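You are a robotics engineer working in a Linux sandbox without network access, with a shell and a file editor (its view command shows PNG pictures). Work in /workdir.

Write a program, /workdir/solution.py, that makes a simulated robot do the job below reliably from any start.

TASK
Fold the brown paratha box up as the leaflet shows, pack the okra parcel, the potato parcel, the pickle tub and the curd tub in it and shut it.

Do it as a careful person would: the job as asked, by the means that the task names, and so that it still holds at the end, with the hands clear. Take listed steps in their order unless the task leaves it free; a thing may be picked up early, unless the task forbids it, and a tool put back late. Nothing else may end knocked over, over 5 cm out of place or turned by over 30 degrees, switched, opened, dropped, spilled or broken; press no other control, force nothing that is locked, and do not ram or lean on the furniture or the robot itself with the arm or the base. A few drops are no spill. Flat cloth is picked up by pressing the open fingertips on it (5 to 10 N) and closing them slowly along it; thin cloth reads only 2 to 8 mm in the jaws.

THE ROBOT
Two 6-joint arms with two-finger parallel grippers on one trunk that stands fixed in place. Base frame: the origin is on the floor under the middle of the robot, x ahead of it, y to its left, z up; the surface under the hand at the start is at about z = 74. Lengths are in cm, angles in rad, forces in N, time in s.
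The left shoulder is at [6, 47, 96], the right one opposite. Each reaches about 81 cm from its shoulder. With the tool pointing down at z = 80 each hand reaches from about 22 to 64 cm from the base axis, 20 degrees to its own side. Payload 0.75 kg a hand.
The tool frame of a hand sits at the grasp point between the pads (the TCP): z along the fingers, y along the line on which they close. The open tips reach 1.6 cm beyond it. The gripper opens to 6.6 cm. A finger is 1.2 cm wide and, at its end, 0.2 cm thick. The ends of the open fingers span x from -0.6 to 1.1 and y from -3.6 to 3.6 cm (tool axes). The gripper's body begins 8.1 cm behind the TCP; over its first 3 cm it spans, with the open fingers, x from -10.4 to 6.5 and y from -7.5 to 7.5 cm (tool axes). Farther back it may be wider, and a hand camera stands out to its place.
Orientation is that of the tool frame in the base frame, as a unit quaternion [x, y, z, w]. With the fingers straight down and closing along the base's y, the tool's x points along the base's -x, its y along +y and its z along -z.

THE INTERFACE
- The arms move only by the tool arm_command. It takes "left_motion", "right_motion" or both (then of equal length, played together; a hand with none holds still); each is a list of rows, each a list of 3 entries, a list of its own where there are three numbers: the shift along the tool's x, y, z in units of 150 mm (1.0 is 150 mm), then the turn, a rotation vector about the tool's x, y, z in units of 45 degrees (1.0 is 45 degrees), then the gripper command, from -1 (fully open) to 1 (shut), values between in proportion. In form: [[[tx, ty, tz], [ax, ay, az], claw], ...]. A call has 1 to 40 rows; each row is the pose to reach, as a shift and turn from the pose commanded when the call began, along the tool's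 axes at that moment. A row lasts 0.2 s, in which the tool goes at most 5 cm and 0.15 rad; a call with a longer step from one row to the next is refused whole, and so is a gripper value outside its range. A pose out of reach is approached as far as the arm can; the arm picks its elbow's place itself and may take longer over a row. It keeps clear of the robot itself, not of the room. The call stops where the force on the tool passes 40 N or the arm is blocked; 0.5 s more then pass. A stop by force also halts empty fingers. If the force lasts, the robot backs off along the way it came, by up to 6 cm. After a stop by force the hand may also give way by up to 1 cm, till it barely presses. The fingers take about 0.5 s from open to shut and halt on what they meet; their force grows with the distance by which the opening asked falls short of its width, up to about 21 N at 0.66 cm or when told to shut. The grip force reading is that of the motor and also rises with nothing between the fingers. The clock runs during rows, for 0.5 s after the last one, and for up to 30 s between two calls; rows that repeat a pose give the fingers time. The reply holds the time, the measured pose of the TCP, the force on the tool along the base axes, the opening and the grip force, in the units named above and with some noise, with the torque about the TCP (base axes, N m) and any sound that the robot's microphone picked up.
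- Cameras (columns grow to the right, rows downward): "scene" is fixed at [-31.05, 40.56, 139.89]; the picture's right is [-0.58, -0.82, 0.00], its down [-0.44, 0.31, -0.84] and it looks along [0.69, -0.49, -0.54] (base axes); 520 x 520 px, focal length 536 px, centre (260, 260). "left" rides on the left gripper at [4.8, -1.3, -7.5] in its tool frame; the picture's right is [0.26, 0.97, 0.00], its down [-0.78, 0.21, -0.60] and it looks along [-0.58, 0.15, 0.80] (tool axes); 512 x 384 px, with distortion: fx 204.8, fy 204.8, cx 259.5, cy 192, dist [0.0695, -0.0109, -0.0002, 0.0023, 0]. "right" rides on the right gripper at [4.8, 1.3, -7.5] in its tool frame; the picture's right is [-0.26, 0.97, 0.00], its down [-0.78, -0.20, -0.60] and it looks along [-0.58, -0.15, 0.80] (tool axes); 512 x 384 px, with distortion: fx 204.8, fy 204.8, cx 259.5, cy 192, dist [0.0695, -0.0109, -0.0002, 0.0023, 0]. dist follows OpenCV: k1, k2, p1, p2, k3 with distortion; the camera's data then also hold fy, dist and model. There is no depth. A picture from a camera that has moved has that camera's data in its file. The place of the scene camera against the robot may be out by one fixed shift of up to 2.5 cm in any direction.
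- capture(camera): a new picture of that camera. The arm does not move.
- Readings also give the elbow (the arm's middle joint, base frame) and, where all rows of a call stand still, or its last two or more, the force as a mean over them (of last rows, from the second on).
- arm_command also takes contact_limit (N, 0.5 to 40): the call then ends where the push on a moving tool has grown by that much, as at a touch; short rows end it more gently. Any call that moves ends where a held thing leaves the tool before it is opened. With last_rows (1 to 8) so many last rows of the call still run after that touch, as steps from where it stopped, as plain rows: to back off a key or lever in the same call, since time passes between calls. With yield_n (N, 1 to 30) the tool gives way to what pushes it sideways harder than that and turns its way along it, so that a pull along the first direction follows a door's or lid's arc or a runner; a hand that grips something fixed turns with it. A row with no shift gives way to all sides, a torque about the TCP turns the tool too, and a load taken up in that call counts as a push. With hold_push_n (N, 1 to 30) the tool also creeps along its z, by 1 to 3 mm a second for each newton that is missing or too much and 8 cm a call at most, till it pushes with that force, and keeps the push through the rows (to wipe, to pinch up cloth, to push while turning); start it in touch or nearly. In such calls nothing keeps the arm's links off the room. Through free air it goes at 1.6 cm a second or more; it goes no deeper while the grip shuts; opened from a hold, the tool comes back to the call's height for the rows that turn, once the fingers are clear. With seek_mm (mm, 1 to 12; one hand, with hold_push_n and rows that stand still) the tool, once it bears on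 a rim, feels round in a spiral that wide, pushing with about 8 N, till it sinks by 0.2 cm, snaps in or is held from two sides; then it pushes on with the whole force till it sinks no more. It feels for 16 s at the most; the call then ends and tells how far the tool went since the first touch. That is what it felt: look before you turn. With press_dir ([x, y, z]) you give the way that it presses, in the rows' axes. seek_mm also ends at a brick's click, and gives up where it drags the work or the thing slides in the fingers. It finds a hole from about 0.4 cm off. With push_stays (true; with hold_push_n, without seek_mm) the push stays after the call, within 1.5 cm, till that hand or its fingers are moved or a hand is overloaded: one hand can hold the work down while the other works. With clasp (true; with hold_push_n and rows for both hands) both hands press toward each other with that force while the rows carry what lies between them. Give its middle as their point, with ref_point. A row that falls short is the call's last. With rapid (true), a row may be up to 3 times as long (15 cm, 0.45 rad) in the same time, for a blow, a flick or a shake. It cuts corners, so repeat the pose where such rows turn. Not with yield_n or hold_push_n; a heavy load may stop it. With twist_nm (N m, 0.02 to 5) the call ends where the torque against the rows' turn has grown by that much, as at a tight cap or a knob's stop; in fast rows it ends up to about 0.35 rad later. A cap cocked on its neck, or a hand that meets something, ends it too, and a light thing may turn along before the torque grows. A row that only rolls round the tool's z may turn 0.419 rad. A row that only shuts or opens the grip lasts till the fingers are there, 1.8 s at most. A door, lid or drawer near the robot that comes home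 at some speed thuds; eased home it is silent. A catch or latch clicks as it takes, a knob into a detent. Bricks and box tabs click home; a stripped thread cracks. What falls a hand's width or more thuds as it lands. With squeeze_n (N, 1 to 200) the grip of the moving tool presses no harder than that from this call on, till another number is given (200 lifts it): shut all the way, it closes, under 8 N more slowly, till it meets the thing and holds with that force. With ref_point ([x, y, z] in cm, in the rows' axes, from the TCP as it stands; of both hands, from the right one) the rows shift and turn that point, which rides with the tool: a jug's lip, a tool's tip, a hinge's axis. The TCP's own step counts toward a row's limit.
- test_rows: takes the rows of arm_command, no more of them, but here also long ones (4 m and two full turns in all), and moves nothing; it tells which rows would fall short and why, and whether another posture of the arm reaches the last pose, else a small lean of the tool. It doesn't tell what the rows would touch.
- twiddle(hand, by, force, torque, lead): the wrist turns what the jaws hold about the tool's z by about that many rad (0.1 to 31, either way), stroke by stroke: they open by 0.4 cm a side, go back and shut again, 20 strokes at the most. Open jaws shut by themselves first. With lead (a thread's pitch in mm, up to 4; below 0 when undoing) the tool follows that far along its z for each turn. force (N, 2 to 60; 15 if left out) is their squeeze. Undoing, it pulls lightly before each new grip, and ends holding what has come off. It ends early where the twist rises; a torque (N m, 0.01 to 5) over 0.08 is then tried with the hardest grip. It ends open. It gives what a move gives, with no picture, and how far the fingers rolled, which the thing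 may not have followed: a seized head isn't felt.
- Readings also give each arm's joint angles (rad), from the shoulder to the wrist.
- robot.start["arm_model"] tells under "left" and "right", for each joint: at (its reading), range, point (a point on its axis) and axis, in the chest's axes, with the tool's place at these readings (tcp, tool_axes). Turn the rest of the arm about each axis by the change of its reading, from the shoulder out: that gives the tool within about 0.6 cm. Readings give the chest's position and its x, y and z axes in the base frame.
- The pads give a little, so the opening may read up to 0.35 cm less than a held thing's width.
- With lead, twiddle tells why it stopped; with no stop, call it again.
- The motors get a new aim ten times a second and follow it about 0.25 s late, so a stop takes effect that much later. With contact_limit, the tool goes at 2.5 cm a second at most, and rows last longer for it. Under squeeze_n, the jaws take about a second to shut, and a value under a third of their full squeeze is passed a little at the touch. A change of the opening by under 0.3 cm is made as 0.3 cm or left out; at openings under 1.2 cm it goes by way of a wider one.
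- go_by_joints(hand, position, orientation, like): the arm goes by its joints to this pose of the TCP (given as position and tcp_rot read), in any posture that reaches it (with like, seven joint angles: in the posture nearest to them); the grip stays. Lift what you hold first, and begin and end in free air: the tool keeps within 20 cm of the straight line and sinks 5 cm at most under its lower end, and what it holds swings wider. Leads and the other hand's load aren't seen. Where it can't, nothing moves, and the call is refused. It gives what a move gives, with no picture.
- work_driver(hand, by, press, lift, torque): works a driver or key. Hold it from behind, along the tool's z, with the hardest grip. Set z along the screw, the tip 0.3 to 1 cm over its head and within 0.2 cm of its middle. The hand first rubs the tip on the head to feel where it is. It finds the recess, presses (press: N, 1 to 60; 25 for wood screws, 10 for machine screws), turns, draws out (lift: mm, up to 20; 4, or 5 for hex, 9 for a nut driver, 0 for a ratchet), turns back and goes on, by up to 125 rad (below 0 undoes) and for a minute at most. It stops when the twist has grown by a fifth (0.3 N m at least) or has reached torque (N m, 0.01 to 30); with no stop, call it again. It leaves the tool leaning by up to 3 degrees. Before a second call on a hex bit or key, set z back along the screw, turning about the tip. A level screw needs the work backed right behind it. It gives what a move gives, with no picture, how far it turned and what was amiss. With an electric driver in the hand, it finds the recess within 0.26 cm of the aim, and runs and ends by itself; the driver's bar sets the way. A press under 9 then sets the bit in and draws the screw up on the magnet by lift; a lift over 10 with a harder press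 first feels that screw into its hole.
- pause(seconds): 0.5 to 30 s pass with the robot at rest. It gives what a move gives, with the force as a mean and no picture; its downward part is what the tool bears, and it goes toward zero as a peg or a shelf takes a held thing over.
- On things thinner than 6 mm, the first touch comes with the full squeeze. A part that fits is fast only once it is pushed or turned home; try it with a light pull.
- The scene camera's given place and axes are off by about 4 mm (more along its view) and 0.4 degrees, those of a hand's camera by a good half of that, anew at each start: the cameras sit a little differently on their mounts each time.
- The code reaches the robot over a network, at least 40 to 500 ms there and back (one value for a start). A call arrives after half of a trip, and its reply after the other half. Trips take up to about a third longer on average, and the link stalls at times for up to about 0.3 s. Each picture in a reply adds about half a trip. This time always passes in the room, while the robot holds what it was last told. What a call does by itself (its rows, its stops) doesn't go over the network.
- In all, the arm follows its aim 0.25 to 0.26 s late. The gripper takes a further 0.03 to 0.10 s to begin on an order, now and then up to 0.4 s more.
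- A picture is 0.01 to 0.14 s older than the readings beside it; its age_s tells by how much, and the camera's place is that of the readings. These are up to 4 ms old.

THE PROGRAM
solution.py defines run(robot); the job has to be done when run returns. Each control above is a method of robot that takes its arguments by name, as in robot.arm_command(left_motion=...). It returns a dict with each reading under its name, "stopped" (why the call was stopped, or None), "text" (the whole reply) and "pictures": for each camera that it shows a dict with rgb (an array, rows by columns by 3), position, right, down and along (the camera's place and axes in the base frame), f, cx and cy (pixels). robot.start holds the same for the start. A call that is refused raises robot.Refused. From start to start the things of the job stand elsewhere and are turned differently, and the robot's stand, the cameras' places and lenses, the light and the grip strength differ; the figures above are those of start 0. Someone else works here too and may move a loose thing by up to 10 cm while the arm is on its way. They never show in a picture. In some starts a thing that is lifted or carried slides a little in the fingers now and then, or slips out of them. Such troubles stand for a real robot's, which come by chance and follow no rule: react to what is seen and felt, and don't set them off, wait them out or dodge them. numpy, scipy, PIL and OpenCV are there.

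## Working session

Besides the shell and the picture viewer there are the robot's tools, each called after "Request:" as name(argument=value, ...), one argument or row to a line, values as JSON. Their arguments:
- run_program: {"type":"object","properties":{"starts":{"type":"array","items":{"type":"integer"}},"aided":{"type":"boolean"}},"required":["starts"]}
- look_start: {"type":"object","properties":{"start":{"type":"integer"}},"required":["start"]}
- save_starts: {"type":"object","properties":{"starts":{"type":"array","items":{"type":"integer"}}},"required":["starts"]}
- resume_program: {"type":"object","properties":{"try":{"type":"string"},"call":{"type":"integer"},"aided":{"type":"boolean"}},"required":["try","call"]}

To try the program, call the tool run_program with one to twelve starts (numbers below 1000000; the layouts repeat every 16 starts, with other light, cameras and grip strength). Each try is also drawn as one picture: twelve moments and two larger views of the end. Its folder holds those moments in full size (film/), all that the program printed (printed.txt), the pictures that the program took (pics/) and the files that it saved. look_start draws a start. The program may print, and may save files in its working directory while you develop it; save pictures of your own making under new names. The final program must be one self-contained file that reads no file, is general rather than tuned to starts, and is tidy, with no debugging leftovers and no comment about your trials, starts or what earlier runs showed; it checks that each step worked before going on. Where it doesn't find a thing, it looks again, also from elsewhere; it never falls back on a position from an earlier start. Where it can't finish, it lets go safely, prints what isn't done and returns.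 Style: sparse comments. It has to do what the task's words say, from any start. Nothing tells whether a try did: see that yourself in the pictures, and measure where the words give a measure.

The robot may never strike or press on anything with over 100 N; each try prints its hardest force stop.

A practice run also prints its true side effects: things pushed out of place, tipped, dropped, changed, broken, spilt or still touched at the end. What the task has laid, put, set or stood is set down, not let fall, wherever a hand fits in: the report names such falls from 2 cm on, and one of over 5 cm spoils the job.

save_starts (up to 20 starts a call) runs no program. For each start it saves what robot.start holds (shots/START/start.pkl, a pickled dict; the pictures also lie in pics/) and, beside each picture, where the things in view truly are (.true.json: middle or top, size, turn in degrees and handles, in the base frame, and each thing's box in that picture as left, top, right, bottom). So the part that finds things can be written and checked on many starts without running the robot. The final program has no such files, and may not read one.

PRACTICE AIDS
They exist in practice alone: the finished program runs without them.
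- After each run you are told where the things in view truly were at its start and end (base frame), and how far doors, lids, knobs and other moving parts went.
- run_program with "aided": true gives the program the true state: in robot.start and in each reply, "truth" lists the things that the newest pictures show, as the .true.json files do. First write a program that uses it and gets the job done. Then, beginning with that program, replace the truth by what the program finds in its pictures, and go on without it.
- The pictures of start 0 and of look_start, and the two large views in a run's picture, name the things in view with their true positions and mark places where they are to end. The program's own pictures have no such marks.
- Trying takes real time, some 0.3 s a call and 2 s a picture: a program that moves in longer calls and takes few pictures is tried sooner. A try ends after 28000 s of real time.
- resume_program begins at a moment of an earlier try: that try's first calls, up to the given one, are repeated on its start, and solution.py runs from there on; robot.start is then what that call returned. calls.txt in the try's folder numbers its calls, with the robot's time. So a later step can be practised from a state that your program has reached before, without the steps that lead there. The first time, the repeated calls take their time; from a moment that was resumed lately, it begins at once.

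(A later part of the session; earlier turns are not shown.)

```bash
cd /workdir/src; cat shop.py
```

```text
class Balked(Exception):
    """A hand was stopped on its way."""


class Crease:
    """Hand poses at a crease of the box; `out` points along the flat flap. One fingertip is inside, one outside."""

    def __init__(self, card, point, out, side, skew=0):
        self.point, self.out, self.side, self.skew = card.at(*point), card.towards(*out), side, skew

    def offset(self, finger, gap):
        return vec(0.4 - np.clip(self.skew / 20, -0.5, 0.5), -finger * self.side * gap / 2, 1.55)

    def pose(self, finger, along, height, lean, gap, ask=None):
        """The inner (-1) or outer (1) fingertip, or their middle (0), at this place."""
        upright = axes(-UP, -self.side * self.out) @ rot_y(math.radians(self.skew))
        R = rot(np.cross(self.out, UP) * math.radians(lean)) @ upright
        return self.point + along * self.out + height * UP - R @ self.offset(finger, gap), R, gap if ask is None else ask

    def between(self, outer, inner, less=0.0):
        span = np.subtract(outer, inner)
        gap = np.linalg.norm(span)
        return self.pose(1, *outer, math.degrees(math.atan2(span[1], span[0])), gap, max(0.01, gap - less))


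class Work:
    """A step on the box, with the hand poses and box shapes that it needs. The first pose is the one to look from."""

    hand, side, tries = "right", 1, 4
    options, shapes, unsure = [(0,)], [{}], {}

    def __init__(self, shop):
        self.shop, self.rig, self.card = shop, shop.rig, shop.card
        self.handicap = dict.fromkeys(self.options, 0.0)
        self.trim = np.zeros(3)

    def cost(self, option):
        return self.handicap[option] + abs(option[0]) / 25

    def liking(self, places):
        return 0.0

    def setback(self):
        return 0.3

    def check(self, option):
        self.shop.look_from(*self.shop.aside(self, option))
        self.shop.hover(self, option)
        return self.done()

    def go(self, *ways, hand=None, **options):
        if not self.rig.go(hand or self.hand, *ways, **options):
            raise Balked

    def move(self, *ways, hand=None, **options):
        if not self.rig.move(hand or self.hand, *ways, **options):
            raise Balked

    def tip(self, k, finger, hand=None):
        p, R = self.rig.pose(hand or self.hand)
        d = p + R @ k.offset(finger, self.rig.gap(hand or self.hand)) - k.point
        return d @ k.out, d[2]

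    def bear(self, k, ways, want, gain=0.0, step=1.0, turn=0.06, **options):
        """Follows waypoints while the inner fingertip presses; the push is trimmed towards the wanted force."""
        rig = self.rig
        done = rig.move(self.hand, *ways, step=step, turn=turn, push=want + self.trim, at=k.offset(-1, rig.gap(self.hand)), **options)
        if done:
            self.trim = self.trim + gain * np.clip(want + rig.force(self.hand), -8, 8)
        return done


class Drag(Work):
    """Slides the box by a raised side, or else with the fingertips pressed on its floor."""

    options = list(itertools.product((0, 15, -15), (0, 5, -5), (9.6, -9.6, 4, -4)))

    def cost(self, option):
        skew, along, across = option
        if abs(across) > 9 and self.card["left side" if across > 0 else "right side"] < 55:
            return np.inf
        return super().cost(option) + abs(along) / 10 + (across < 0) / 2 + 0.8 * (abs(across) < 9)

    @staticmethod
    def crease(card, skew, along, across):
        return Crease(card, (across, along), (np.sign(across), 0), np.sign(across), skew)

    def poses(self, card, *option):
        k = self.crease(card, *option)
        return [("right", *k.pose(0, 0, height, 0, 5)[:2]) for height in (14, 1.5 if abs(option[2]) > 9 else 0.2)]

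    def along(self, places, option):
        return [self.poses(self.card.posed(place), *option)[1] for place in places]

    def do(self, place, *option):
        rig, card, k = self.rig, self.card, self.crease(self.card, *option)
        ways = [pose[1:] for pose in self.along(np.linspace(card.place, place, 5), option)]
        if abs(option[2]) > 9:
            name = "left side" if option[2] > 0 else "right side"
            middle = 2.6 * math.cos(math.radians(card[name]))
            self.shop.touched({name: (50, 100)})
            self.go(k.pose(0, middle, 7.5, 0, 5), k.pose(0, middle, 1.5, 0, 5), squeeze_n=200)
            self.move(k.pose(0, 0, 1.5, 0, 0.3, 0), step=0.4)
            rig.grip(self.hand, 0)
            self.go(*ways[1:], step=2.0, turn=0.06)
            rig.grip(self.hand, 5)
        else:
            self.shop.touched()
            self.go(k.pose(0, 0, 7.5, 0, 5), k.pose(0, 0, 1, 0, 5), within=0.3)
            self.move(*ways[:1] * 3, *ways[1:], step=1.0, turn=0.04, push=-12 * UP, at=k.offset(0, 5))
        card.state[[0, 1, 5]] = place
        self.move((ways[-1][0] + 7 * UP, ways[-1][1]))


class Shop:
    """Brings the box to where a step can be done, looks at it, and has the step done until it shows."""

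    PLACES = np.mgrid[24:53:1.0, -44:-3:1.5, -0.7:0.71:0.07].reshape(3, -1).T

    def __init__(self, rig, eyes, room):
        self.rig, self.eyes, self.card, self.room = rig, eyes, eyes.card, room
        self.unsure, self.views, self.seen_from = {}, [], None

    @property
    def over(self):
        """A height at which the hands pass over the box."""
        return max(self.card.rim()[:, 2].max() + 5.5, TABLE + 11)

    def reach(self, poses, places):
        """By about how many cm the hands can pass through these poses, shifted and turned by each of the places."""
        turn, shift = rot_z(places[:, 2]), places * (1, 1, 0)
        slack, spins = np.full(len(places), 2.0), {hand: np.zeros(len(places)) for hand in HANDS}
        for hand, p, R in poses:
            live, arm = slack > -2, self.rig.arms[hand]
            p, R = turn[live] @ p + shift[live], turn[live] @ R
            spin = arm.joints_for(p, R)[0][:, 5]
            wound, spins[hand][live] = np.abs(spin - spins[hand][live]) > math.pi, spin
            slack[live] = np.minimum(slack[live], np.where(wound, -5, self.room.hand_slack(arm, p, R)))
        return slack

    def slack(self, work, option, places):
        return self.reach(work.poses(self.card.posed(np.zeros(3)), *option), places)

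    def room_for(self, shapes, places):
        rims = np.vstack([self.card.posed(np.zeros(3), shape).rim()[::2] for shape in shapes])
        return self.room.box_slack(rims @ rot_z(places[:, 2]).swapaxes(1, 2) + (places * (1, 1, 0))[:, None])

    def rate(self, work, places):
        """The best option for each place, with its slack and its merit."""
        slack = np.array([self.slack(work, option, places) for option in work.options])
        merit = np.minimum(slack, 0.7 + 0.4 * (slack - 0.7)) + 3 * np.minimum(slack - 0.2, 0)
        merit -= np.array([work.cost(option) for option in work.options])[:, None]
        best, each = merit.argmax(0), np.arange(len(places))
        return best, slack[best, each], merit[best, each]

    @staticmethod
    def comfort(room):
        return 3 * np.minimum(room - 0.5, 0) + 0.4 * np.minimum(room, 4)

    def plan(self, work):
        """Where to slide the box for a step and how to hold it for that; None if it is best left where it is."""
        here, drag = self.card.place[None], Drag(self)
        (_, (slack,), (merit,)), room = self.rate(work, here), self.room_for(work.shapes, here)[0]
        merit += work.liking(here)
        if slack > 0 and room > 0.8 and merit > -1.2:
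            return None
        start = np.array([self.slack(drag, option, here)[0] - 10 * np.isinf(drag.cost(option)) for option in drag.options])
        if start.max() < -1:
            return None
        drag.options = [option for option, slack in zip(drag.options, start) if slack >= min(start.max(), 0.3)]
        rooms = self.room_for([{}] + work.shapes, self.PLACES)
        places, rooms = self.PLACES[rooms > -1], rooms[rooms > -1]
        _, _, merits = self.rate(work, places)
        holds, _, holding = self.rate(drag, places)
        merits += work.liking(places) + self.comfort(rooms) + np.minimum(holding, 0)
        merits -= np.linalg.norm((places - here) * (1, 1, 20), axis=1) / 40
        least = min(self.room_for([{}], here)[0], 0) - 0.3
        for k in np.argsort(-merits)[:1500]:
            if merits[k] < merit + self.comfort(room) + 0.4:
                break
            way, hold = np.linspace(here[0], places[k], 9), drag.options[holds[k]]
            if self.room_for([{}], way[1:]).min() > least:
                if self.reach(drag.along(way, hold), np.zeros((1, 3))) > min(start.max(), 0) - 0.3:
                    return places[k], hold
        return None

    def vantage(self, hand, target, wish):
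        """The pose nearest to a wished place from which a hand's camera faces the target."""
        ps = wish + np.mgrid[-12:13:3, -12:13:3, 0:1].reshape(3, -1).T
        options = [(p, self.eyes.facing(p, target, roll), roll) for p in ps for roll in range(-90, 91, 30)]
        p, R, roll = (np.array(column) for column in zip(*options))
        slack = np.minimum(self.room.hand_slack(self.rig.arms[hand], p, R), 10 * (-0.55 - R[:, 2, 2]))
        best = (20 * np.minimum(slack - 1, 0) - np.linalg.norm(p - wish, axis=1) - np.abs(roll) / 20).argmax()
        return p[best], R[best]

    def fly(self, hand, p, R, gap=FULL_GAP):
        if not self.rig.fly(hand, p, R, gap, self.over):
            raise Balked

    def touched(self, hinges=()):
        self.unsure.update(hinges)
        self.views = []

    def track(self, hand):
        """Updates the box from a new picture and the last ones since it was touched; tells how well it fits."""
        card, was = self.card, self.card.state.copy()
        unsure = {name: span for name, span in self.unsure.items() if name not in card.locked}
        self.views = self.views[-2:] + [self.eyes.view(hand)]
        share = card.track(self.views, unsure)
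        if share < 0.7 and len(self.views) > 1:
            card.state, self.views = was, self.views[-1:]
            share = card.track(self.views, unsure)
        self.seen_from = self.rig.goal(hand)
        return share

    def watch(self, hand):
        """Updates the box from a hand's camera; looks from elsewhere if it is not plainly where it was thought to be."""
        card, was = self.card, self.card.state.copy()
        share = self.track(hand)
        if share < 0.7 or np.abs((card.state - was)[[0, 1, 5]] * (1, 1, 8)).max() > 3:
            sign = 1 if hand == "left" else -1
            for aside in ((-6, 10 * sign), (4, 14 * sign), (-8, 0), None):
                if aside is None:
                    raise Trouble("the box was lost from sight")
                if share < 0.55:
                    card.state = was.copy()
                wish = vec(*(card.centre[:2] + aside), max(self.over + 4, TABLE + 24))
                self.fly(hand, *self.vantage(hand, card.at(0, -3), wish))
                share = self.track(hand)
                if share >= 0.55:
                    break
        if len(self.views) > 1:
            self.unsure = {}

    @staticmethod
    def near(one, other):
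        return np.linalg.norm(one[0] - other[0]) < 4 and np.linalg.norm(rotvec(one[1].T @ other[1])) < 0.35

    def look_from(self, hand, p, R):
        """Looks at the box from about this pose, unless the hand has just done so; tells if it had."""
        self.rig.park(partner(hand), self.over)
        if not self.near((p, R), self.rig.goal(hand)):
            self.fly(hand, p, R)
        self.rig.pin(hand)
        if self.views and self.near(self.seen_from, self.rig.goal(hand)):
            return True
        self.watch(hand)
        return False

    def aside(self, work, option):
        """The pose from which a step is watched, swung to one side, where the angles of the flaps show better."""
        hand, p, R = work.poses(self.card, *option)[0]
        for angle in (36, -36, 26, -26, 16):
            turn = rot(R[:, 0] * math.radians(angle * work.side))
            pose = vec(*p[:2], TABLE) + turn[:, 2] / turn[2, 2] * (max(p[2], self.over + 1) - TABLE), turn @ R
            if self.room.hand_slack(self.rig.arms[hand], *pose) > 0.2:
                return (hand, *pose)
        return hand, p, R

    def hover(self, work, option):
        """Has the hand wait over its work, and look at the box from there."""
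        for _ in range(3):
            if self.look_from(*work.poses(self.card, *option)[0]):
                return
        self.fly(*work.poses(self.card, *option)[0])

    def approach(self, work):
        for attempt in range(4):
            plan = self.plan(work) if attempt < 3 else None
            if plan:
                drag = Drag(self)
                self.hover(drag, plan[1])
                drag.do(plan[0], *plan[1])
            option = work.options[self.rate(work, self.card.place[None])[0][0]]
            before = self.slack(work, option, self.card.place[None])[0]
            if before > -1.5:
                self.hover(work, option)
                if self.slack(work, option, self.card.place[None])[0] > min(before, 0.3) - 0.6:
                    return option
        raise Trouble("there is no place for the box at which the hands reach to " + work.title)

    def withdraw(self, wider=FULL_GAP):
        """Lets go and lifts both hands off the box."""
        self.touched()
        for hand in HANDS:
            p, R = self.rig.pose(hand)
            if p[2] < self.over - 1:
                p = p + 0.8 * UP
                self.rig.move(hand, (p, R), (p, R), *[(p, R, min(self.rig.gap(hand) + wider, FULL_GAP))] * 3)
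                back = p - 4 * R[:, 2]
                self.rig.move(hand, (back, R), (vec(*back[:2], max(self.over, back[2])), R), step=2)

    def carry_out(self, work):
        for _ in range(work.tries):
            try:
                option = self.approach(work)
                self.touched(work.unsure)
                work.do(*option)
                self.touched()
                if work.check(option):
                    return
                work.handicap[option] += work.setback()
            except Balked:
                self.withdraw()
        raise Trouble("could not " + work.title)
```

```bash
cd /workdir/src; cat rig.py job.py main.py dbg.py go.sh
```

```text
class Trouble(Exception):
    """A step of the job did not work."""


class Rig:
    """Moves the hands along paths given as true poses in the base frame."""

    LEVER = np.array([45.0, 45.0, 35.0, 15.0, 25.0, 8.0])

    def __init__(self, robot):
        self.robot = robot
        self.reading, self.clicks, self.adrift = robot.start, 0, set(HANDS)
        self.arms = {hand: Arm(hand, robot.start) for hand in HANDS}
        self.opening = {hand: self.gap(hand) for hand in HANDS}
        self.aim, self.target, self.lead, self.load, self.sag = {}, {}, {}, {}, {}
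        for hand in HANDS:
            self.give_up(hand)
            p, R = self.aim[hand]
            if np.linalg.norm(rotvec(R.T @ DOWN)) < 0.05:
                self.aim[hand] = p + 0.7 * UP, DOWN

    def give_up(self, hand):
        """The robot has dropped its aim and holds the hand where it is."""
        self.aim[hand], self.target[hand] = self.read_pose(hand), self.joints(hand)
        self.lead[hand] = -self.arms[hand].droop(self.target[hand])[0]
        self.load[hand], self.sag[hand] = np.zeros((2, 6))

    def joints(self, hand):
        return np.array(self.reading[hand + "_joint angles"])[Arm.USED]

    def read_pose(self, hand):
        return np.array(self.reading[hand + "_position"]), self.arms[hand].forward(self.joints(hand))[1]

    def pose(self, hand):
        return self.arms[hand].corrected(self.joints(hand), *self.read_pose(hand))

    def goal(self, hand):
        return self.arms[hand].true_pose(self.target[hand])

    def gap(self, hand):
        return self.reading[hand + "_finger_gap"]

    def squeeze(self, hand):
        return self.reading[hand + "_finger_force"]

    def force(self, hand):
        return np.array(self.reading[hand + "_ft_force"])

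    def look(self, camera):
        picture = dict(self.robot.capture(camera=camera)["pictures"][camera])
        picture["camera"] = camera
        if camera in HANDS:
            picture["joints"], picture["gap"] = self.joints(camera), self.gap(camera)
        return picture

    def last(self, hand, rows):
        return rows[-1] if rows else (self.target[hand], self.opening[hand], self.load[hand])

    def rows(self, hand, ways, step=3.5, turn=0.09, push=None, at=(0.4, 0, 1.55), after=()):
        """Joint angles, openings and loads, row by row, through (position, orientation[, opening]) waypoints."""
        arm, (q, gap, load), out = self.arms[hand], self.last(hand, after), list(after)
        p, R = arm.true_pose(q)
        for number, way in enumerate(ways):
            p1, R1 = np.asarray(way[0], float), way[1]
            gap1 = way[2] if len(way) > 2 else gap
            w = rotvec(R.T @ R1)
            n = max(1, math.ceil(max(np.linalg.norm(p1 - p) / step, np.linalg.norm(w) / turn) - 1e-6))
            for k in range(1, n + 1):
                q = arm.joints_for(p + (p1 - p) * k / n, R @ rot(w * k / n), q)[0]
                wanted = np.zeros(6) if push is None else arm.give(q, push, np.asarray(at, float))
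                load = load + (wanted - load) / (1 if number else n - k + 1)
                out.append((q, gap + (gap1 - gap) * k / n, load))
            p, R, gap = p1, R1, gap1
        return out

    def play(self, hand, rows, carrying=False, **options):
        """Sends rows, led a little to make up for the joints' friction; tells if they all ran."""
        arm, stuck = self.arms[hand], None
        while rows:
            (p0, R0), motion, passed = self.aim[hand], [], []
            p, R = p0, R0
            for number, (q, gap, load) in enumerate(rows):
                weight, friction = arm.droop(q)
                lead = np.clip(self.lead[hand] + 6 * (q - self.target[hand]), -friction, friction)
                p1, R1 = arm.forward(q + weight + load + lead + self.sag[hand])
                w = rotvec(R.T @ R1)
                n = 1 + int(max(np.linalg.norm(p1 - p) / 4.9, np.linalg.norm(w) / 0.145))
                if len(motion) + n > 40:
                    break
                claw = 1.0 if gap <= 0 else float(np.clip((3.3 - gap) / 3.39, -1, 1))
                for s in np.arange(1, n + 1) / n:
                    motion.append([(R0.T @ (p + s * (p1 - p) - p0) / 15).tolist(),
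                                   (rotvec(R0.T @ R @ rot(s * w)) * 4 / math.pi).tolist(), claw])
                    passed.append(number + 1)
                p, R = self.aim[hand] = p1, R1
                self.target[hand], self.opening[hand], self.load[hand], self.lead[hand] = q, gap, load, lead
            self.reading = self.robot.arm_command(**{hand + "_motion": motion}, **options)
            self.clicks += "".join(re.findall(r"heard:.*", self.reading["text"])).count("click")
            stop = re.search(r"stopped in row (\d+)(.*held thing left)?", self.reading["text"])
            if stop or hand + " hand out of reach" in self.reading["text"]:
                self.adrift = set(HANDS)
            if stop and self.load[partner(hand)].any():
                self.aim[partner(hand)] = self.read_pose(partner(hand))
            if stop:
                rows = rows[passed[min(int(stop[1]), len(passed)) - 1] - 1:]
                self.opening[hand] = rows[0][1]
            if stop and stop[2] and not carrying:
                self.aim[hand] = self.read_pose(hand)
                rows, stuck = rows[len(rows) == stuck:], len(rows)
            elif self.reading["stopped"] or hand + " hand out of reach" in self.reading["text"]:
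                self.give_up(hand)
                return False
            else:
                rows = rows[passed[-1]:]
        return True

    def move(self, hand, *ways, step=3.5, turn=0.09, push=None, at=(0.4, 0, 1.55), **options):
        return self.play(hand, self.rows(hand, ways, step, turn, push, at), **options)

    def grip(self, hand, gap, **options):
        return self.play(hand, [(self.target[hand], gap, self.load[hand])] * 3, **options)

    def go(self, hand, *ways, within=0.15, **options):
        """A move through free air that works off what friction and sag leave between the hand and its target."""
        if not self.move(hand, *ways, **options):
            return False
        sag = self.sag[hand]
        for attempt in range(5):
            p, R = self.pose(hand)
            off = np.linalg.norm(p - ways[-1][0]) + 8 * np.linalg.norm(rotvec(R.T @ ways[-1][1]))
            if attempt == 4 and off > 0.9:
                self.sag[hand] = sag
            if attempt == 4 or off < 2 * within:
                break
            lack = self.target[hand] - self.joints(hand)
            lack = np.clip(lack, -0.03, 0.03) * (np.abs(lack) > 0.4 * within / self.LEVER)
            full = 0.85 * np.sign(lack) * self.arms[hand].droop(self.target[hand])[1]
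            led = self.lead[hand] * full >= 0.8 * full ** 2
            self.lead[hand] = np.where(led, self.lead[hand], full)
            self.sag[hand] = np.clip(self.sag[hand] + led * lack, -0.035, 0.035)
            if not self.play(hand, [(self.target[hand], self.opening[hand], self.load[hand])]):
                return False
        return True

    def joint_rows(self, hand, p, R, gap, after=()):
        """A way through free air by the joints, which keeps the wrist from winding up; never lower than its ends."""
        arm, q0, rows = self.arms[hand], self.last(hand, after)[0], list(after)
        q1 = arm.joints_for(np.asarray(p, float), R)[0]
        poses = [arm.forward(q0 + s * (q1 - q0)) for s in np.linspace(0, 1, 21)]
        n = math.ceil(20 * max(max(np.linalg.norm(b[0] - a[0]) / 4.2, np.linalg.norm(rotvec(a[1].T @ b[1])) / 0.12)
                               for a, b in zip(poses, poses[1:])) + 1e-6)
        low = min(poses[0][0][2], poses[-1][0][2])
        near = min(arm.off_trunk(*poses[0]), arm.off_trunk(*poses[-1]), 1)
        for k in range(1, n + 1):
            q = q0 + k / n * (q1 - q0)
            p, R = arm.forward(q)
            aside = np.maximum(vec(near - arm.off_trunk(p, R), 0, low - p[2]), 0)
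            rows.append((arm.inverse(p + aside, R, q)[0], gap, np.zeros(6)))
        return rows

    def fly(self, hand, p, R, gap=FULL_GAP, over=0.0, **options):
        """Rises to the height `over`, travels and comes down again."""
        p0, R0 = self.goal(hand)
        self.sag[hand] = 0.6 * self.sag[hand]
        rows = self.rows(hand, [(vec(*p0[:2], over), R0)] if p0[2] < over - 0.5 else [])
        rows = self.joint_rows(hand, vec(*p[:2], max(over, p[2])), R, gap, rows)
        arrived = self.play(hand, self.rows(hand, [(p, R)] if p[2] < over else [], after=rows), **options)
        if arrived and not options.get("carrying"):
            self.pin(hand)
        return arrived

    def pin(self, hand):
        """Rows count from the robot's own aim, which a stop shifts; this sets it outright."""
        if hand not in self.adrift:
            return
        self.sag[hand] = np.zeros(6)
        q = self.target[hand] + self.arms[hand].droop(self.target[hand])[0] + self.lead[hand]
        p, R = self.arms[hand].forward(q)
        try:
            self.reading = self.robot.go_by_joints(hand=hand, position=p.tolist(), orientation=Rotation.from_matrix(R).as_quat().tolist(),
                                                   like=np.insert(q, 2, 0).tolist())
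        except self.robot.Refused:
            return
        self.aim[hand] = p, R
        self.adrift.remove(hand)

    def park(self, hand, over=0.0):
        place = vec(30, 38 if hand == "left" else -52, 102)
        return np.linalg.norm(self.goal(hand)[0] - place) < 2 or self.fly(hand, place, DOWN, over=over)


class Job:
    def __init__(self, robot):
        self.rig = Rig(robot)
        self.eyes = Eyes(self.rig)
        self.shop = None
        self.steps = [self.survey, self.sides, self.ears, self.inner_wall, self.front_wall, self.roll, self.lid_flaps,
                      self.back_ears, self.back_wall, self.pack, self.shut]

    def survey(self):
        views = self.eyes.calibrate()
        self.shop = Shop(self.rig, self.eyes, Room(views, self.eyes.card))

    def easiest_first(self, works):
        shop = self.shop
        while works:
            here = shop.card.place[None]
            work = max(works, key=lambda w: shop.rate(w, here)[2][0] + 3 * min(shop.room_for(w.shapes, here)[0], 0))
            shop.carry_out(work)
            works.remove(work)

    def sides(self):
        self.easiest_first([Fold(self.shop, name + " side", (9.6 * s, 0), (s, 0), s, 5.19, 171, 87, (2, -2, -5, 5))
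                            for name, s in (("left", 1), ("right", -1))])

    def ears(self):
        self.easiest_first([Ear(self.shop, sx, sy) for sx in (-1, 1) for sy in (1, -1)])

    def inner_wall(self):
        self.shop.carry_out(Fold(self.shop, "inner wall", (0, 15.375), (0, 1), -1, 5.315, 152, 65, (-2, 0, 2)))

    def front_wall(self):
        self.shop.carry_out(FrontWall(self.shop))

    def roll(self):
        self.shop.carry_out(Roll(self.shop))

    def lid_flaps(self):
        works = [Fold(self.shop, name + " lid wing", (9.24 * s, -26.5), (s, 0), s, 4.52, 174, 88, (0, 2, -2))
                 for name, s in (("left", 1), ("right", -1))]
        self.easiest_first(works + [Fold(self.shop, "lid flap", (0, -34.45), (0, -1), 1, 4.49, 120, 55, (0, 2, -2))])

    def back_ears(self):
        self.shop.carry_out(BackEars(self.shop))

    def back_wall(self):
        try:
            self.shop.carry_out(BackWall(self.shop))
        except Trouble:
            self.back_ears()
            self.shop.carry_out(BackWall(self.shop))

    def pack(self):
        self.shop.carry_out(Pack(self.shop, order()))

    def shut(self):
        self.shop.carry_out(Shut(self.shop))
        for hand in HANDS:
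            self.rig.park(hand, self.shop.over)


def run(robot):
    job = Job(robot)
    for number, step in enumerate(job.steps):
        try:
            step()
        except (Trouble, Balked, robot.Refused) as trouble:
            print("Stopped:", str(trouble) or "a hand was held up on its way")
            print("Not done:", ", ".join(step.__name__.replace("_", " ") for step in job.steps[number:]))
            if job.shop:
                job.shop.withdraw(1.2 if step == job.pack else FULL_GAP)
            return
    print("The box is folded, packed and shut.")


import sys, types, pickle, os, time as _time, traceback
np.set_printoptions(precision=2, suppress=True, linewidth=250)
_log = open("log.txt", "w", buffering=1)
def log(*a):
    print(*a, file=_log)
_STD = ("stops so far", "time", "left_", "right_", "left j", "right j", "chest")
_short = lambda k: "".join(w[0] for w in k.split())
class Spy:
    def __init__(s, robot):
        s.robot, s.start, s.Refused, s.calls, s.truth, s.rig, s.unsure = robot, robot.start, robot.Refused, 0, {}, None, ()
        s.take(robot.start); s.shown, s.until = {}, 1e9
    def take(s, r):
        for t in r.get("truth") or []:
            s.truth[t["name"].replace("brown paratha box ", "")] = dict(t, call=s.calls)
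    def brief(s):
        b = s.truth.get("brown paratha box")
        if not b: return ""
        return "| %s %.0f %s " % (b["centre"], (b["yaw"] % 360) - 180, b["tilt"] or "") + " ".join("%s=%.0f" % (_short(k), t["now"]) for k, t in sorted(s.truth.items()) if "now" in t and abs(t["now"]) > 0.9 and t["call"] == s.calls)
    def moved(s):
        out = ""
        for k, t in s.truth.items():
            if "now" not in t and "centre" in t and k != "brown paratha box":
                v = np.r_[t["centre"], t.get("yaw", 0) / 15, t.get("tilt", 0) / 15]
                if k in s.shown and np.abs(v - s.shown[k]).max() > 0.15: out += " MOVED %s %s y%.0f t%.0f" % (k, t["centre"], t.get("yaw", 0), t.get("tilt", 0))
                if k not in s.shown or np.abs(v - s.shown[k]).max() > 0.15: s.shown[k] = v
        return out
    def __getattr__(s, name):
        def call(**kw):
            r = getattr(s.robot, name)(**kw)
            s.calls += 1; s.take(r)
            if name == "arm_command" and s.rig:
                rig = s.rig; rig.reading = r
                h = "left" if "left_motion" in kw else "right"
                extra = [l[:110] for l in r["text"].split("\n") if not l.startswith(_STD)]
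                p, R = rig.pose(h); g, G = rig.goal(h)
                log(s.calls, "t%.1f" % r["time"], h[0], len(kw[h + "_motion"]), "at", p, "err", p - g, np.degrees(rotvec(R @ G.T)).round(1), "F", rig.force(h), "gap", rig.gap(h), r[h + "_finger_force"], *extra, s.brief() + s.moved())
            return r
        return call
SPY = None
def after(cls, name):
    def deco(f):
        old = getattr(cls, name)
        def new(self, *a, **k):
            out = old(self, *a, **k); f(self, out, *a, **k); return out
        setattr(cls, name, new)
    return deco
def before(cls, name):
    def deco(f):
        old = getattr(cls, name)
        def new(self, *a, **k):
            f(self, *a, **k); return old(self, *a, **k)
        setattr(cls, name, new)
    return deco
def true_state(card):
    T = SPY.truth; s = card.state.copy()
    if "brown paratha box" not in T: return s
    b = T["brown paratha box"]
    s[:2] = b["centre"][:2]; s[5] = wrap(math.radians(b["yaw"] + 180))
    for n in card.NAMES[1:]:
        if n in T: s[card.index(n)] = math.radians(T[n].get("now", 0))
    return s
def compare(card, *tag):
    s = true_state(card); e = card.state - s
    log("SEE", SPY.calls, *tag, card.state[:2], "%.0f" % math.degrees(card.heading), "err", e[:2], "%.1f" % math.degrees(wrap(e[5])),
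        " ".join("%s=%.0f/%.0f" % (_short(n), card[n], math.degrees(s[card.index(n)])) for n in card.NAMES[1:] if abs(wrap(e[card.index(n)])) > 0.09 or n in getattr(SPY, "unsure", ())))
@after(Rig, "__init__")
def _(rig, out, robot): SPY.rig = rig
@after(Rig, "look")
def _(rig, pic, camera):
    ok, jpg = cv2.imencode(".png", np.asarray(pic["rgb"], np.uint8))
    pickle.dump(dict(pic=dict(pic, rgb=jpg), truth=SPY.truth, error={h: a.error for h, a in rig.arms.items()}, state=SPY.eyes.card.state.copy(), unsure=dict(SPY.job.shop.unsure) if SPY.job.shop else {}, locked=SPY.eyes.card.locked, tints=SPY.eyes.tints[camera].astype(np.float32) if camera in HANDS else None), open("p%04d.pkl" % SPY.calls, "wb"))
@after(Eyes, "__init__")
def _(eyes, out, rig): SPY.eyes = eyes
@after(Eyes, "sighting")
def _(eyes, s, view):
    if not s: log("CAL no sighting", SPY.calls)
@after(Eyes, "adjust")
def _(eyes, ok, S):
    if not ok or len(S) > 15: log("CAL", SPY.calls, len(S), ok, "worst %.1f prior %.1f" % (max(eyes.misfits[1:]), eyes.misfits[0]))
@after(Eyes, "calibrate")
def _(eyes, out):
    compare(eyes.card, "calibrated")
def name_of(w): return getattr(w, "title", type(w).__name__)
@after(Shop, "track")
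def _(shop, share, hand):
    SPY.unsure = tuple(shop.unsure); compare(shop.card, hand[0] + str(len(shop.views)), "share %.2f" % share)
@after(Shop, "plan")
def _(shop, plan, work):
    b, s, m = shop.rate(work, shop.card.place[None])
    log("PLAN", SPY.calls, name_of(work), "here", work.options[b[0]], "slack %.1f room %.1f" % (s[0], shop.room_for(work.shapes, shop.card.place[None])[0]), *(("->", plan[0] * (1, 1, 57.3), plan[1]) if plan else ()))
@before(Shop, "withdraw")
def _(shop, *a): log("BALK", SPY.calls, traceback.format_exc().strip().split("\n")[-6:-2])
import random
@before(Fold, "take")
def _(w, k, rest):
    if not rest: w.FIRST = random.choice((4.5, 6.5)), random.choice((0.012, 0.004))
    else: w.FIRST = Fold.FIRST
@after(Fold, "take")
def _(w, out, k, rest): log("TAKE", SPY.calls, w.name, "rest %.0f inside %.1f depth %.2f" % (rest, *out), "skew", k.skew, *(("first", *w.FIRST) if not rest else ()))
@after(Pack, "recheck")
def _(w, *a): SPY.unsure = (); compare(w.card, "recheck share 0.00")
@after(Fold, "bend")
def _(w, out, *a): log("BEND", SPY.calls, "to %.0f" % out)
@before(Shop, "hover")
def _(shop, *a):
    if shop.rig.reading["time"] > SPY.until: SPY.until = 1e9; raise Trouble("time is up")
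@before(Pack, "fetch")
def _(w, *a):
    if w.rig.reading["time"] > SPY.until: SPY.until = 1e9; raise Trouble("time is up")
@after(Pack, "route")
def _(w, r, item): log("ROUTE", SPY.calls, item.name, r[0], r[1], r[2] * (1, 1, 1, 57.3), r[3] * (1, 1, 1, 57.3))
@after(Pack, "sight")
def _(w, ok, item, view, near, reach):
    t = SPY.truth.get(item.name)
    if t and (ok or reach < 20):
        e = item.place[:3] - vec(*t["centre"][:2], t["foot_top_z"][0]) if ok else ""
        log("ITEM", SPY.calls, item.name, ok, "%.2f" % item.score, t["centre"], "err", e, "%.0f" % math.degrees(wrap(2 * (item.place[3] - math.radians(t["yaw"]))) / 2) if ok and "parcel" in item.name else "")
@after(Pack, "bring")
def _(w, ok, hand, item, *a): log("BRING", SPY.calls, item.name, ok, w.rig.gap(hand))
BUDGET = dict(survey=400, sides=420, ears=280, inner_wall=220, front_wall=170, roll=300, lid_flaps=520, back_ears=130, back_wall=250, pack=520, shut=220)
def save(job, k):
    robot, job.rig.robot = job.rig.robot, None
    views, job.shop.views = job.shop.views, []
    pickle.dump((dict(job.__dict__, steps=None), SPY.calls, SPY.truth), open("ck%d.pkl" % k, "wb"))
    job.rig.robot, job.shop.views = robot, views
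    log("CK", k, "call", SPY.calls, "t %.0f" % job.rig.reading["time"], "real %.0f" % (_time.time() - _T0), "next", job.steps[k].__name__ if k < len(job.steps) else "")
_T0 = _time.time()
_m = sys.modules["sol"] = types.ModuleType("sol")
for _n, _c in list(globals().items()):
    if isinstance(_c, type) and _c.__module__ == Rig.__module__ and _c is not Rig or _c is Rig: setattr(_m, _n, _c)
for _c in vars(_m).values():
    if isinstance(_c, type): _c.__module__ = "sol"
def drive(robot, last=99, resume=None):
    global SPY
    SPY = Spy(robot); job = SPY.job = Job(SPY); first = 0
    if robot.start["time"] > 5:
        import glob
        for f in glob.glob("/workdir/runs/%s/ck*.pkl" % resume):
            d, calls, truth = pickle.load(open(f, "rb"))
            if abs(d["rig"].reading["time"] - robot.start["time"]) < 6 and np.abs(d["rig"].joints("right") - job.rig.joints("right")).max() < 0.01:
                first = int(re.search(r"ck(\d+)", f)[1]); job.__dict__.update(d, steps=job.steps)
                job.rig.robot, job.rig.reading, SPY.calls, SPY.rig, SPY.eyes = SPY, robot.start, calls, job.rig, job.eyes
                SPY.truth = dict(truth, **SPY.truth); break
        else: log("FAIL no checkpoint"); return
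    for k in range(first, min(last, len(job.steps))):
        SPY.until = job.rig.reading["time"] + BUDGET[job.steps[k].__name__]
        try:
            job.steps[k]()
        except Exception as e:
            log("FAIL", SPY.calls, job.steps[k].__name__, repr(e))
            if not isinstance(e, Trouble): log(traceback.format_exc())
            if not job.shop: return
            job.shop.withdraw()
        save(job, k + 1)
        if job.rig.reading["time"] > 1900: break
    log("END")
#!/bin/bash
# go.sh [last step] [resume glob]
cd /workdir/src
printf 'def run(robot):\n    drive(robot, %s, "%s")\n' "${1:-99}" "$2" > /tmp/runner.py
./mk.sh $(ls kin.py rig.py see.py eyes.py room.py shop.py works.py items.py pack.py job.py -U 2>/dev/null) dbg.py /tmp/runner.py
```

```bash
cd /workdir/src; cat works.py
```

```text
def flap_edge(width, angle):
    """The outer lower edge of a raised flap: how far out from its crease and how high."""
    a = math.radians(angle)
    return vec(width * math.cos(a) + 0.1 * math.sin(a), width * math.sin(a) - 0.1 * math.cos(a) + 0.1)


class Fold(Work):
    """Overbends a flap in strokes: one fingertip holds the card down, the other finger moves the flap."""

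    LEAN, FIRST, tries = 48, (6, 0.012), 20

    def __init__(self, shop, name, middle, out, side, width, peak, enough, spots):
        self.name, self.middle, self.out, self.side = name, middle, out, side
        self.width, self.peak, self.enough, self.spots = width, peak, enough, spots
        self.title, self.unsure, self.shapes = "fold the " + name, {name: (0, 111)}, [{name: 20}, {name: 90}]
        self.options = list(itertools.product((0, 10, -10, 20, -20), spots))
        self.reached = self.began = self.strokes = 0
        super().__init__(shop)

    def cost(self, option):
        return super().cost(option) + 0.15 * self.spots.index(option[1])

    def crease(self, card, skew, spot):
        return Crease(card, np.add(self.middle, spot * np.abs(self.out[::-1])), self.out, self.side, skew)

    def poses(self, card, *option):
        k = self.crease(card, *option)
        poses = [k.pose(0, 1, 14, 0, FULL_GAP), k.pose(1, flap_edge(self.width, self.rest())[0] + 0.3, 0.2, 0, FULL_GAP)]
        poses += [k.pose(-1, -inside, 0.2, lean, gap) for inside, lean, gap in ((1, 14, 6), (3, 24, 6), (1, 36, 5), (3, 48, 5), (4, 48, 1))]
        return [(self.hand, p, R) for p, R, _ in poses]

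    def rest(self):
        return max(self.card[self.name], 0)

    def load(self):
        """How far what the flap carries stands out beyond its edge, and how high."""
        return 0.0, 0.0

    def done(self):
        overbent = self.reached > self.peak - 9 or self.began > self.enough
        return overbent and self.rest() > self.enough - 7 * (self.strokes > 1)

    def setback(self):
        return 0.3 * (self.rest() < self.began + 5)

    def do(self, *option):
        rig, hand = self.rig, self.hand
        k, self.began = self.crease(self.card, *option), self.rest()
        rest = self.began if self.began > 6 else 0
        inside, depth = self.take(k, rest)
        self.reached = self.bend(k, rest, inside, depth) if rest or rig.squeeze(hand) > 2.5 else 0
        self.strokes += self.reached > self.peak - 9
        self.card[self.name] = max(rest, 0.61 * (self.reached - 16))
        if self.reached > 130:
            self.shop.touched({name: (-84, 0) for name, panel in Card.PANELS.items() if panel[0] == self.name})
        self.release(k, self.shop.aside(self, option)[1:])

    def release(self, k, away):
        """Lets the flap spring back; the inner fingertip holds the box meanwhile, unless the flap lies on it."""
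        rig, hand = self.rig, self.hand
        along, fingers, gap = self.tip(k, -1)[0], rig.pose(hand)[1][:, 2], rig.gap(hand)
        lean = math.degrees(math.atan2(fingers @ k.out, -fingers[2]))
        if gap > 1.6:
            self.bear(k, [k.pose(-1, along, 0.17, lean, wider) for wider in np.arange(FULL_GAP, min(gap, 6.5), -0.4)[::-1]], -18 * UP)
            ways = [k.pose(-1, along - 0.2, 1.5, lean, FULL_GAP)]
        else:
            ways = [k.pose(-1, along, 0.9, lean, gap, rig.opening[hand])] * 2
            ways += [k.pose(-1, along, 0.9, lean, wider) for wider in np.arange(FULL_GAP, gap + 0.6, -0.8)[::-1]]
            ways += [k.pose(-1, along, 1.0, max(0, min(lean, self.rest() - 80)), FULL_GAP)]
        self.move(*ways, k.pose(-1, along + 0.3, 8 + 0.6 * self.load()[1], 0, FULL_GAP), away)

    def take(self, k, rest):
        """Sets the fingers astride the flap; tells how far inside the one stands and how deep the other has the edge."""
        rig, hand = self.rig, self.hand
        (out, depth), (overhang, rim) = flap_edge(self.width, rest), self.load()
        end = flap_edge(self.width, self.peak)
        gap = min(FULL_GAP, out + max(3.2, 0.5 - end[0] - end[1] * math.tan(math.radians(self.LEAN))))
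        far, flat, self.trim = max(out, 0.1) + overhang, depth + rim < 0.9, np.zeros(3)
        lean = -2.2 if flat else 0
        self.go(*(k.pose(1, far + 0.9, height, 1.6 * lean, gap) for height in (depth + rim + 2.5, 0.8)), squeeze_n=200)
        if flat:
            self.bear(k, [k.pose(1, far + 0.8, 0, 1.6 * lean, gap)] * 3 + [k.pose(1, far - 0.7, 0, 1.6 * lean, gap)], -6 * UP, step=0.3)
        else:
            self.go(k.pose(1, far - 0.2, min(0.6, depth + rim - 0.5), 0, gap), step=0.45)
        k.point = k.point + min(self.tip(k, 1)[0] - far - 0.05, 0.2) * k.out
        inside = rig.gap(hand) - far
        for force in (6, 12):
            self.bear(k, [k.pose(-1, -inside, 0.17, lean, rig.gap(hand), gap)] * 2, -force * UP)
        lowest = self.tip(k, 1)[1]
        while flat and lean < 1.5 and self.tip(k, 1)[1] < lowest + self.FIRST[1]:
            lowest, lean = min(lowest, self.tip(k, 1)[1]), lean + 0.25
            self.bear(k, [k.pose(-1, -inside, 0.17, lean, rig.gap(hand), gap)], -16 * UP)
        if depth < 1.5:
            self.bear(k, [k.pose(-1, -inside, 0.17, lean, inside + out, inside + out - 0.6)] * 3, -18 * UP, squeeze_n=self.FIRST[0])
            k.point = k.point + (self.tip(k, 1)[0] - out + 0.05) * k.out
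        if self.tip(k, -1)[1] > 0.9:
            raise Balked
        return -self.tip(k, -1)[0], depth - self.tip(k, 1)[1]

    def bend(self, k, rest, inside, depth):
        """Leans the hand inwards and closes it as the flap goes over, till it slips or jams; tells the angle reached."""
        rig, gentle = self.rig, inside < 2.15
        steps = []
        for angle in np.arange(rest + 3, min(self.peak, 40 + 24 * inside if gentle else 180) + 1, 3.0) if rest else (3, 9, 16, 25, 34, 43, 51):
            reach = flap_edge(self.width, angle) + (inside, -0.17)
            span, slope = np.linalg.norm(reach), math.degrees(math.atan2(reach[1], reach[0]))
            lean = max(slope - math.degrees(math.asin(min(1, depth / span))), angle - 80, 0)
            if lean > self.LEAN and angle - self.LEAN < 42:
                break
            lean = min(lean, self.LEAN)
            gap = span * math.cos(math.radians(slope - lean))
            if angle > 90 + lean:
                gap = (inside * math.sin(math.radians(angle)) + 0.17) / math.sin(math.radians(angle - lean))
            steps.append((angle, k.pose(-1, -inside, 0.17, lean, gap, max(0.01, gap - (0.8 if gentle else 0.35)))))
        if not rest:
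            self.bear(k, [way for _, way in steps], -26 * UP - 4 * k.out, step=2, turn=0.14, squeeze_n=self.FIRST[0] + 1, carrying=True)
            return 51 if rig.squeeze(self.hand) > 1 else 20
        reached, least = rest, np.inf
        for group in np.array_split(np.arange(len(steps)), len(steps) // 4 or 1):
            angles, ways = zip(*(steps[i] for i in group)) if len(group) else ([rest], [])
            if not self.bear(k, ways, -26 * UP - 4 * k.out, 0.5, squeeze_n=12 if gentle else 200):
                break
            lag = (rig.pose(self.hand)[0] - rig.goal(self.hand)[0]) @ k.out
            if angles[-1] < 105 and lag > least + 0.45:
                break
            reached, least = angles[-1], min(least, lag)
        return reached


class FrontWall(Fold):
    """Raises the front wall, with its inner wall already bent, far enough for a finger to get under it."""

    def __init__(self, shop):
        super().__init__(shop, "front wall", (0, 9.95), (0, 1), -1, 5.72, 68, 22, (-2, 0, 2))
        self.unsure = {"front wall": (0, 60), "left side": (62, 100), "right side": (62, 100)}
        self.shapes = [{}]

    def load(self):
        return max(0, 5.1 * math.cos(math.radians(self.rest() + self.card["wall top"] + self.card["inner wall"] + 2))), 5.1

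    def done(self):
        return self.rest() > self.enough


class Ear(Work):
    """Turns an ear in: one fingertip stands inside the corner, the other sweeps round it."""

    ANCHOR, PEAK, BEHIND = vec(-2.3, -2.6), 135, [(3.7, 0.1), (2.9, 1.5), (1.6, 2.7)]
    options = [(0, 1), (0, -1)]

    def __init__(self, shop, sx, sy):
        self.signs, side = vec(sx, sy), "left" if sx > 0 else "right"
        self.name = "%s %s ear" % (side, "front" if sy > 0 else "back")
        self.title, self.unsure = "turn in the " + self.name, {self.name: (-84, 111), side + " side": (62, 100)}
        super().__init__(shop)

    def cost(self, option):
        return super().cost(option) + 0.5 * (option[1] < 0)

    def pose(self, card, way, finger, height):
        span = np.subtract(finger, self.ANCHOR)
        k = Crease(card, self.signs * (self.ANCHOR + (9.6, 9.7)), self.signs * unit(span), -way * self.signs[1])
        return k, k.pose(-1, 0, height, 4, min(FULL_GAP, np.linalg.norm(span)))

    def sweep(self, angle):
        clear = 0.85 - 0.75 * min(1, angle / 110)
        return max(3.0, self.ANCHOR @ polar(angle + 90)) * polar(angle + 90) + clear * polar(angle)

    def poses(self, card, _, way):
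        stations = [(self.BEHIND[0], 14), (self.BEHIND[0], 0.2)] + [(self.sweep(angle), 0.2) for angle in (0, 70, self.PEAK)]
        return [(self.hand, *self.pose(card, way, *station)[1][:2]) for station in stations]

    def done(self):
        return self.card[self.name] > 55

    def check(self, option):
        self.shop.hover(self, option)
        return self.done() or super().check(option)

    def do(self, _, way):
        def pose(finger, height):
            return self.pose(self.card, way, finger, height)

        self.go(*(pose(self.BEHIND[0], height)[1] for height in (7, 1.0)), squeeze_n=200)
        k, down = pose(self.BEHIND[0], 0.17)
        self.trim = np.zeros(3)
        for force in (4, 14):
            self.bear(k, [down] * 2, -force * UP)
        if self.tip(k, -1)[1] > 0.9:
            raise Balked
        steps = [pose(finger, 0.17) for finger in self.BEHIND[1:] + [self.sweep(angle) for angle in range(0, self.PEAK + 1, 15)]]
        for i in range(0, len(steps), 2):
            self.bear(steps[i][0], [step[1] for step in steps[i:i + 2]], -18 * UP, 0.5)
        self.card[self.name] = 72
        opened = [(self.sweep(self.PEAK), 0.8)] * 2 + [(self.ANCHOR + gap * polar(120), 0.8) for gap in (1.2, 2.2)]
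        self.move(*(pose(*station)[1] for station in opened + [((-2.6, 3.6), 1), ((-2.6, 3.6), 8)]), step=1.5)


class Roll(Work):
    """The right hand holds the floor down; the left raises the front wall, rolls the inner wall over and pinches
    both together. Then the right presses on their top till the tabs click."""

    hand, title = "left", "roll the front wall over and latch it"
    options = list(itertools.product((-25, -15, -33), (12, 0, 22)))
    unsure = {"front wall": (15, 65), "left side": (62, 100), "right side": (62, 100)}
    LOCKS = ["front wall", "wall top", "inner wall", "left side", "right side", "left front ear", "right front ear"]

    def cost(self, option):
        return self.handicap[option] + abs(option[0] + 25) / 12 + abs(option[1] - 12) / 25

    @staticmethod
    def creases(card, skew, hold_skew):
        return Crease(card, (-1.5, 9.95), (0, 1), -1, skew), Crease(card, (1.5, -7.5), (1, 0), -1, hold_skew), Crease(card, (7, 9.6), (1, 0), -1)

    @staticmethod
    def under(angle, clear=0.0):
        """The place of a fingertip whose finger bears the front wall at this angle."""
        steep = max(angle, 55)
        along, height = 5.72 * polar(angle) - 1.4 * polar(steep) + (0.1 + clear) * polar(steep - 90)
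        return vec(along, max(height + 0.1, 0.55))

    @staticmethod
    def rolling(k, angle):
        """One finger behind the front wall, the other tip on the inner wall as it points down by this angle."""
        s = np.clip(angle / 60, 0, 1)
        inner = vec(0.3 - 0.75 * s, 5.75 - 0.45 * s) - 4 * polar(angle) + 0.1 * polar(angle + 90)
        lean, along = math.radians(np.interp(angle, (-15, 40, 70, 90), (33, 22, 10, 4))), 0.4 - 0.3 * s
        return k.between(vec(along, inner[1] - (along - inner[0]) * math.tan(lean)), inner, 0.2)

    @staticmethod
    def pinching(k):
        return k.pose(1, 0.1, 1.0, -1, 0.65, 0)

    def poses(self, card, *option):
        k, hold, top = self.creases(card, *option)
        left = [k.pose(1, *self.under(angle, 0.7), lean, FULL_GAP) for angle, lean in ((25, -35), (86, -43))]
        left += [self.rolling(k, angle) for angle in (-15, 40, 90)] + [self.pinching(k)]
        right = [hold.pose(0, 0, height, 0, 3) for height in (15, 0.2)] + [top.pose(0, 0, height, -30, 0) for height in (9, 5.5)]
        return [("right", p, R) for p, R, _ in right] + [("left", p, R) for p, R, _ in left]

    def done(self):
        return bool(self.card.locked)

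    def follow(self, ways, trimmed, **options):
        """Moves on by a little; what the hand falls short of along some directions is added to the next move."""
        self.move(*[(p + self.trim, R, gap) for p, R, gap in ways], step=0.5, **options)
        lack = ways[-1][0] - self.rig.pose(self.hand)[0]
        self.trim = self.trim + 0.6 * sum(np.clip(lack @ direction, -0.5, 0.5) * direction for direction in trimmed)
        if lack[2] < -2.0:
            raise Balked

    def do(self, *option):
        rig, card, shop = self.rig, self.card, self.shop
        _, hold, _ = self.creases(card, *option)
        self.go(hold.pose(0, 0, 8, 0, 3), hold.pose(0, 0, 1, 0, 3), hand="right")
        for force in (5, 20):
            self.move(*[hold.pose(0, 0, 0.2, 0, 3)] * 2, hand="right", push=-force * UP, at=hold.offset(0, 3))
        shop.fly("left", *shop.vantage("left", card.at(0, 8), card.at(-5, 23, 21)))
        if shop.track("left") < 0.5:
            raise Balked
        k, _, top = self.creases(card, *option)
        first = self.under(card["front wall"], 0.7)
        shop.fly("left", *k.pose(1, *(first + 7 * polar(55)), -35, FULL_GAP))
        self.go(k.pose(1, *first, -35, FULL_GAP), step=2, squeeze_n=200)
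        self.trim, rig.clicks = np.zeros(3), 0
        for angles in np.array_split(np.linspace(card["front wall"], 75, 9), 3) + [(80,), (83,), (85,), (86,)]:
            self.follow([k.pose(1, *self.under(angle), np.interp(angle, (60, 83), (-35, -43)), FULL_GAP) for angle in angles], (k.out, UP))
        card["front wall"] = 48
        self.follow([k.pose(1, *self.under(86), -42, 5.6)] * 2, (k.out, UP))
        for angles in np.split(np.arange(-15, 91, 5), (1, 2, 3, 4, 5, 7, 9, 12, 15, 18, 21)):
            self.follow([self.rolling(k, angle) for angle in angles], (k.out,), push=-3 * UP)
        card["wall top"] = 28
        self.move(*[self.pinching(k)] * 3, squeeze_n=7)
        if self.latch(k, top):
            card.locked = self.LOCKS
            for name in self.LOCKS:
                card[name] = 90
        rig.grip("left", 3 if card.locked else FULL_GAP)
        self.move(k.pose(0, -0.2, 11, -10, rig.opening["left"]))

    def latch(self, k, top):
        """Presses on the top of the wall, whose place the pinching hand gives; tells if both tabs clicked."""
        rig = self.rig
        p, R = rig.goal("right")
        self.move((p + 9 * UP, R), hand="right")
        middle = top.point + (self.tip(k, 0)[0] + 0.23) * k.out
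        for aside in (0, -0.5, 0.5):
            top.point = middle + aside * k.out
            self.go(top.pose(0, 0, 9, -30, 0), top.pose(0, 0, 6.5, -30, 0), hand="right", within=0.08)
            for force in (3, 12, 20, 27, 33, 38, 44, 50, 50):
                rig.move("right", *[top.pose(0, 0, 5.5, -30, 0)] * 2, push=-force * UP)
                if rig.clicks > 1 or self.tip(top, 0, "right")[1] < 4.9:
                    break
            self.move(top.pose(0, 0, 9, -30, 0), hand="right")
            if rig.clicks > 1:
                return True
        return False


class Held(Work):
    """A step for which the left hand stands astride the front wall and presses on the floor of the box."""

    @staticmethod
    def holding(card, skew, height):
        k = Crease(card, (-2.5, 9.72), (0, 1), -1, skew)
        return k, k.pose(-1, -1.1, height, 5, 2.6)

    def cost(self, option):
        return self.handicap[option] + abs(option[0] + 20) / 25

    def poses(self, card, skew, *option):
        look = Crease(card, (-5, -14), (0, -1), 1).pose(0, 0, 17, 0, 0)
        return ([("right", p, R) for p, R, _ in [look] + self.reaching(card, *option)]
                + [("left", *self.holding(card, skew, height)[1][:2]) for height in (11, 0.2)])

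    def do(self, skew, *option):
        rig, shop = self.rig, self.shop
        k, down = self.holding(self.card, skew, 0.17)
        above, entry, low = (self.holding(self.card, skew, height)[1] for height in (11, 6.5, 1))
        shop.fly("left", *above)
        self.go(entry, hand="left")
        self.go(low, hand="left", step=2)
        for force in (5, 20):
            self.move(down, down, hand="left", push=-force * UP, at=k.offset(-1, 2.6))
        if self.tip(k, -1, "left")[1] > 0.9 or shop.track("right") < 0.5:
            raise Balked
        self.work(*option)
        self.move(low, above, hand="left")


class BackEars(Held):
    """Overbends the back ears, so that they rest out of the back wall's way."""

    title = "set the back ears square"
    options = list(itertools.product((-25, -12, -35), (-12, 0, 12), (25, 12, 0)))
    unsure = {"left back ear": (50, 111), "right back ear": (50, 111)}

    def cost(self, option):
        return super().cost(option) + abs(option[1] + 12) / 60 + abs(option[2] - 25) / 60

    @staticmethod
    def pushing(card, sign, skew, angle, height=3.7, clear=0.0):
        normal = polar(-angle)
        x, y = 3.2 * polar(-angle - 90) + normal * (0.1 + clear + vec(0.6, 0.45))
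        return Crease(card, (sign * (9.6 + x), y - 9.7), (0, -1), 1, skew).pose(0, 0, height, 0, 0)

    def reaching(self, card, *skews):
        return [self.pushing(card, sign, skew, angle) for sign, skew in zip((1, -1), skews) for angle in (70, 166)]

    def done(self):
        return min(self.card[name] for name in self.unsure) > 81

    def work(self, *skews):
        for sign, skew, name in zip((1, -1), skews, self.unsure):
            first = min(self.card[name], 70)
            self.go(*(self.pushing(self.card, sign, skew, first, height, 1) for height in (9, 3.7)))
            self.move(*(self.pushing(self.card, sign, skew, angle) for angle in (80, 95, 110, 125, 140, 155, 166)), step=0.6)
            self.card[name] = 90
            self.move(*(self.pushing(self.card, sign, skew, *way) for way in ((130,), (90,), (80, 3.7, 0.5), (80, 9, 0.5))), step=1.5)


class BackWall(Held):
    """Takes the lid by its flap and swings it over the box, which creases the back wall."""

    title, tries = "raise the back wall", 2
    options = list(itertools.product((-25, -12, -35), (0, 12, -12)))
    shapes = [{"back wall": 10}, {"back wall": 90}]
    unsure = {"back wall": (0, 60), "lid": (-30, 30), "lid flap": (40, 100)}

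    def cost(self, option):
        return super().cost(option) + abs(option[1]) / 25

    @staticmethod
    def swung(card, skew, angle, gap=0, up=0.0, pull=-0.15):
        flap = (24.5 + pull) * polar(angle) + (2.4 + up) * polar(min(angle + 63, 135))
        return Crease(card, (0, -9.95), (0, -1), 1, skew).pose(0, *flap, min(angle - 27, 45), gap)

    def reaching(self, card, skew):
        return [self.swung(card, skew, angle) for angle in range(0, 104, 17)]

    def done(self):
        return lid_end(self.card)[1] > 2.2

    def work(self, skew):
        card = self.card
        first = math.degrees(math.atan2(*lid_end(card)[::-1]))
        self.shop.fly("right", *self.swung(card, skew, first, 3, 9, 0))
        self.go(self.swung(card, skew, first, 3, 0, 0), step=2)
        self.rig.grip("right", 0, squeeze_n=200)
        self.move(*(self.swung(card, skew, angle) for angle in np.linspace(first, 103, 21)))
        self.move(*(self.swung(card, skew, angle) for angle in range(95, 29, -5)))
        self.rig.grip("right", 3)
        card["back wall"], card["lid"] = 20, -2
        self.move(self.swung(card, skew, 30, 3, 6))


def on_lid(wall, lid, distance, off=0.0):
    """A place on the lid's outside, as seen along the back wall's lower crease."""
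    return 5.28 * polar(wall) + distance * polar(wall + lid) + off * polar(wall + lid - 90) + (0, 0.1)


def lid_end(card):
    return on_lid(card["back wall"], card["lid"], 19.22)
```

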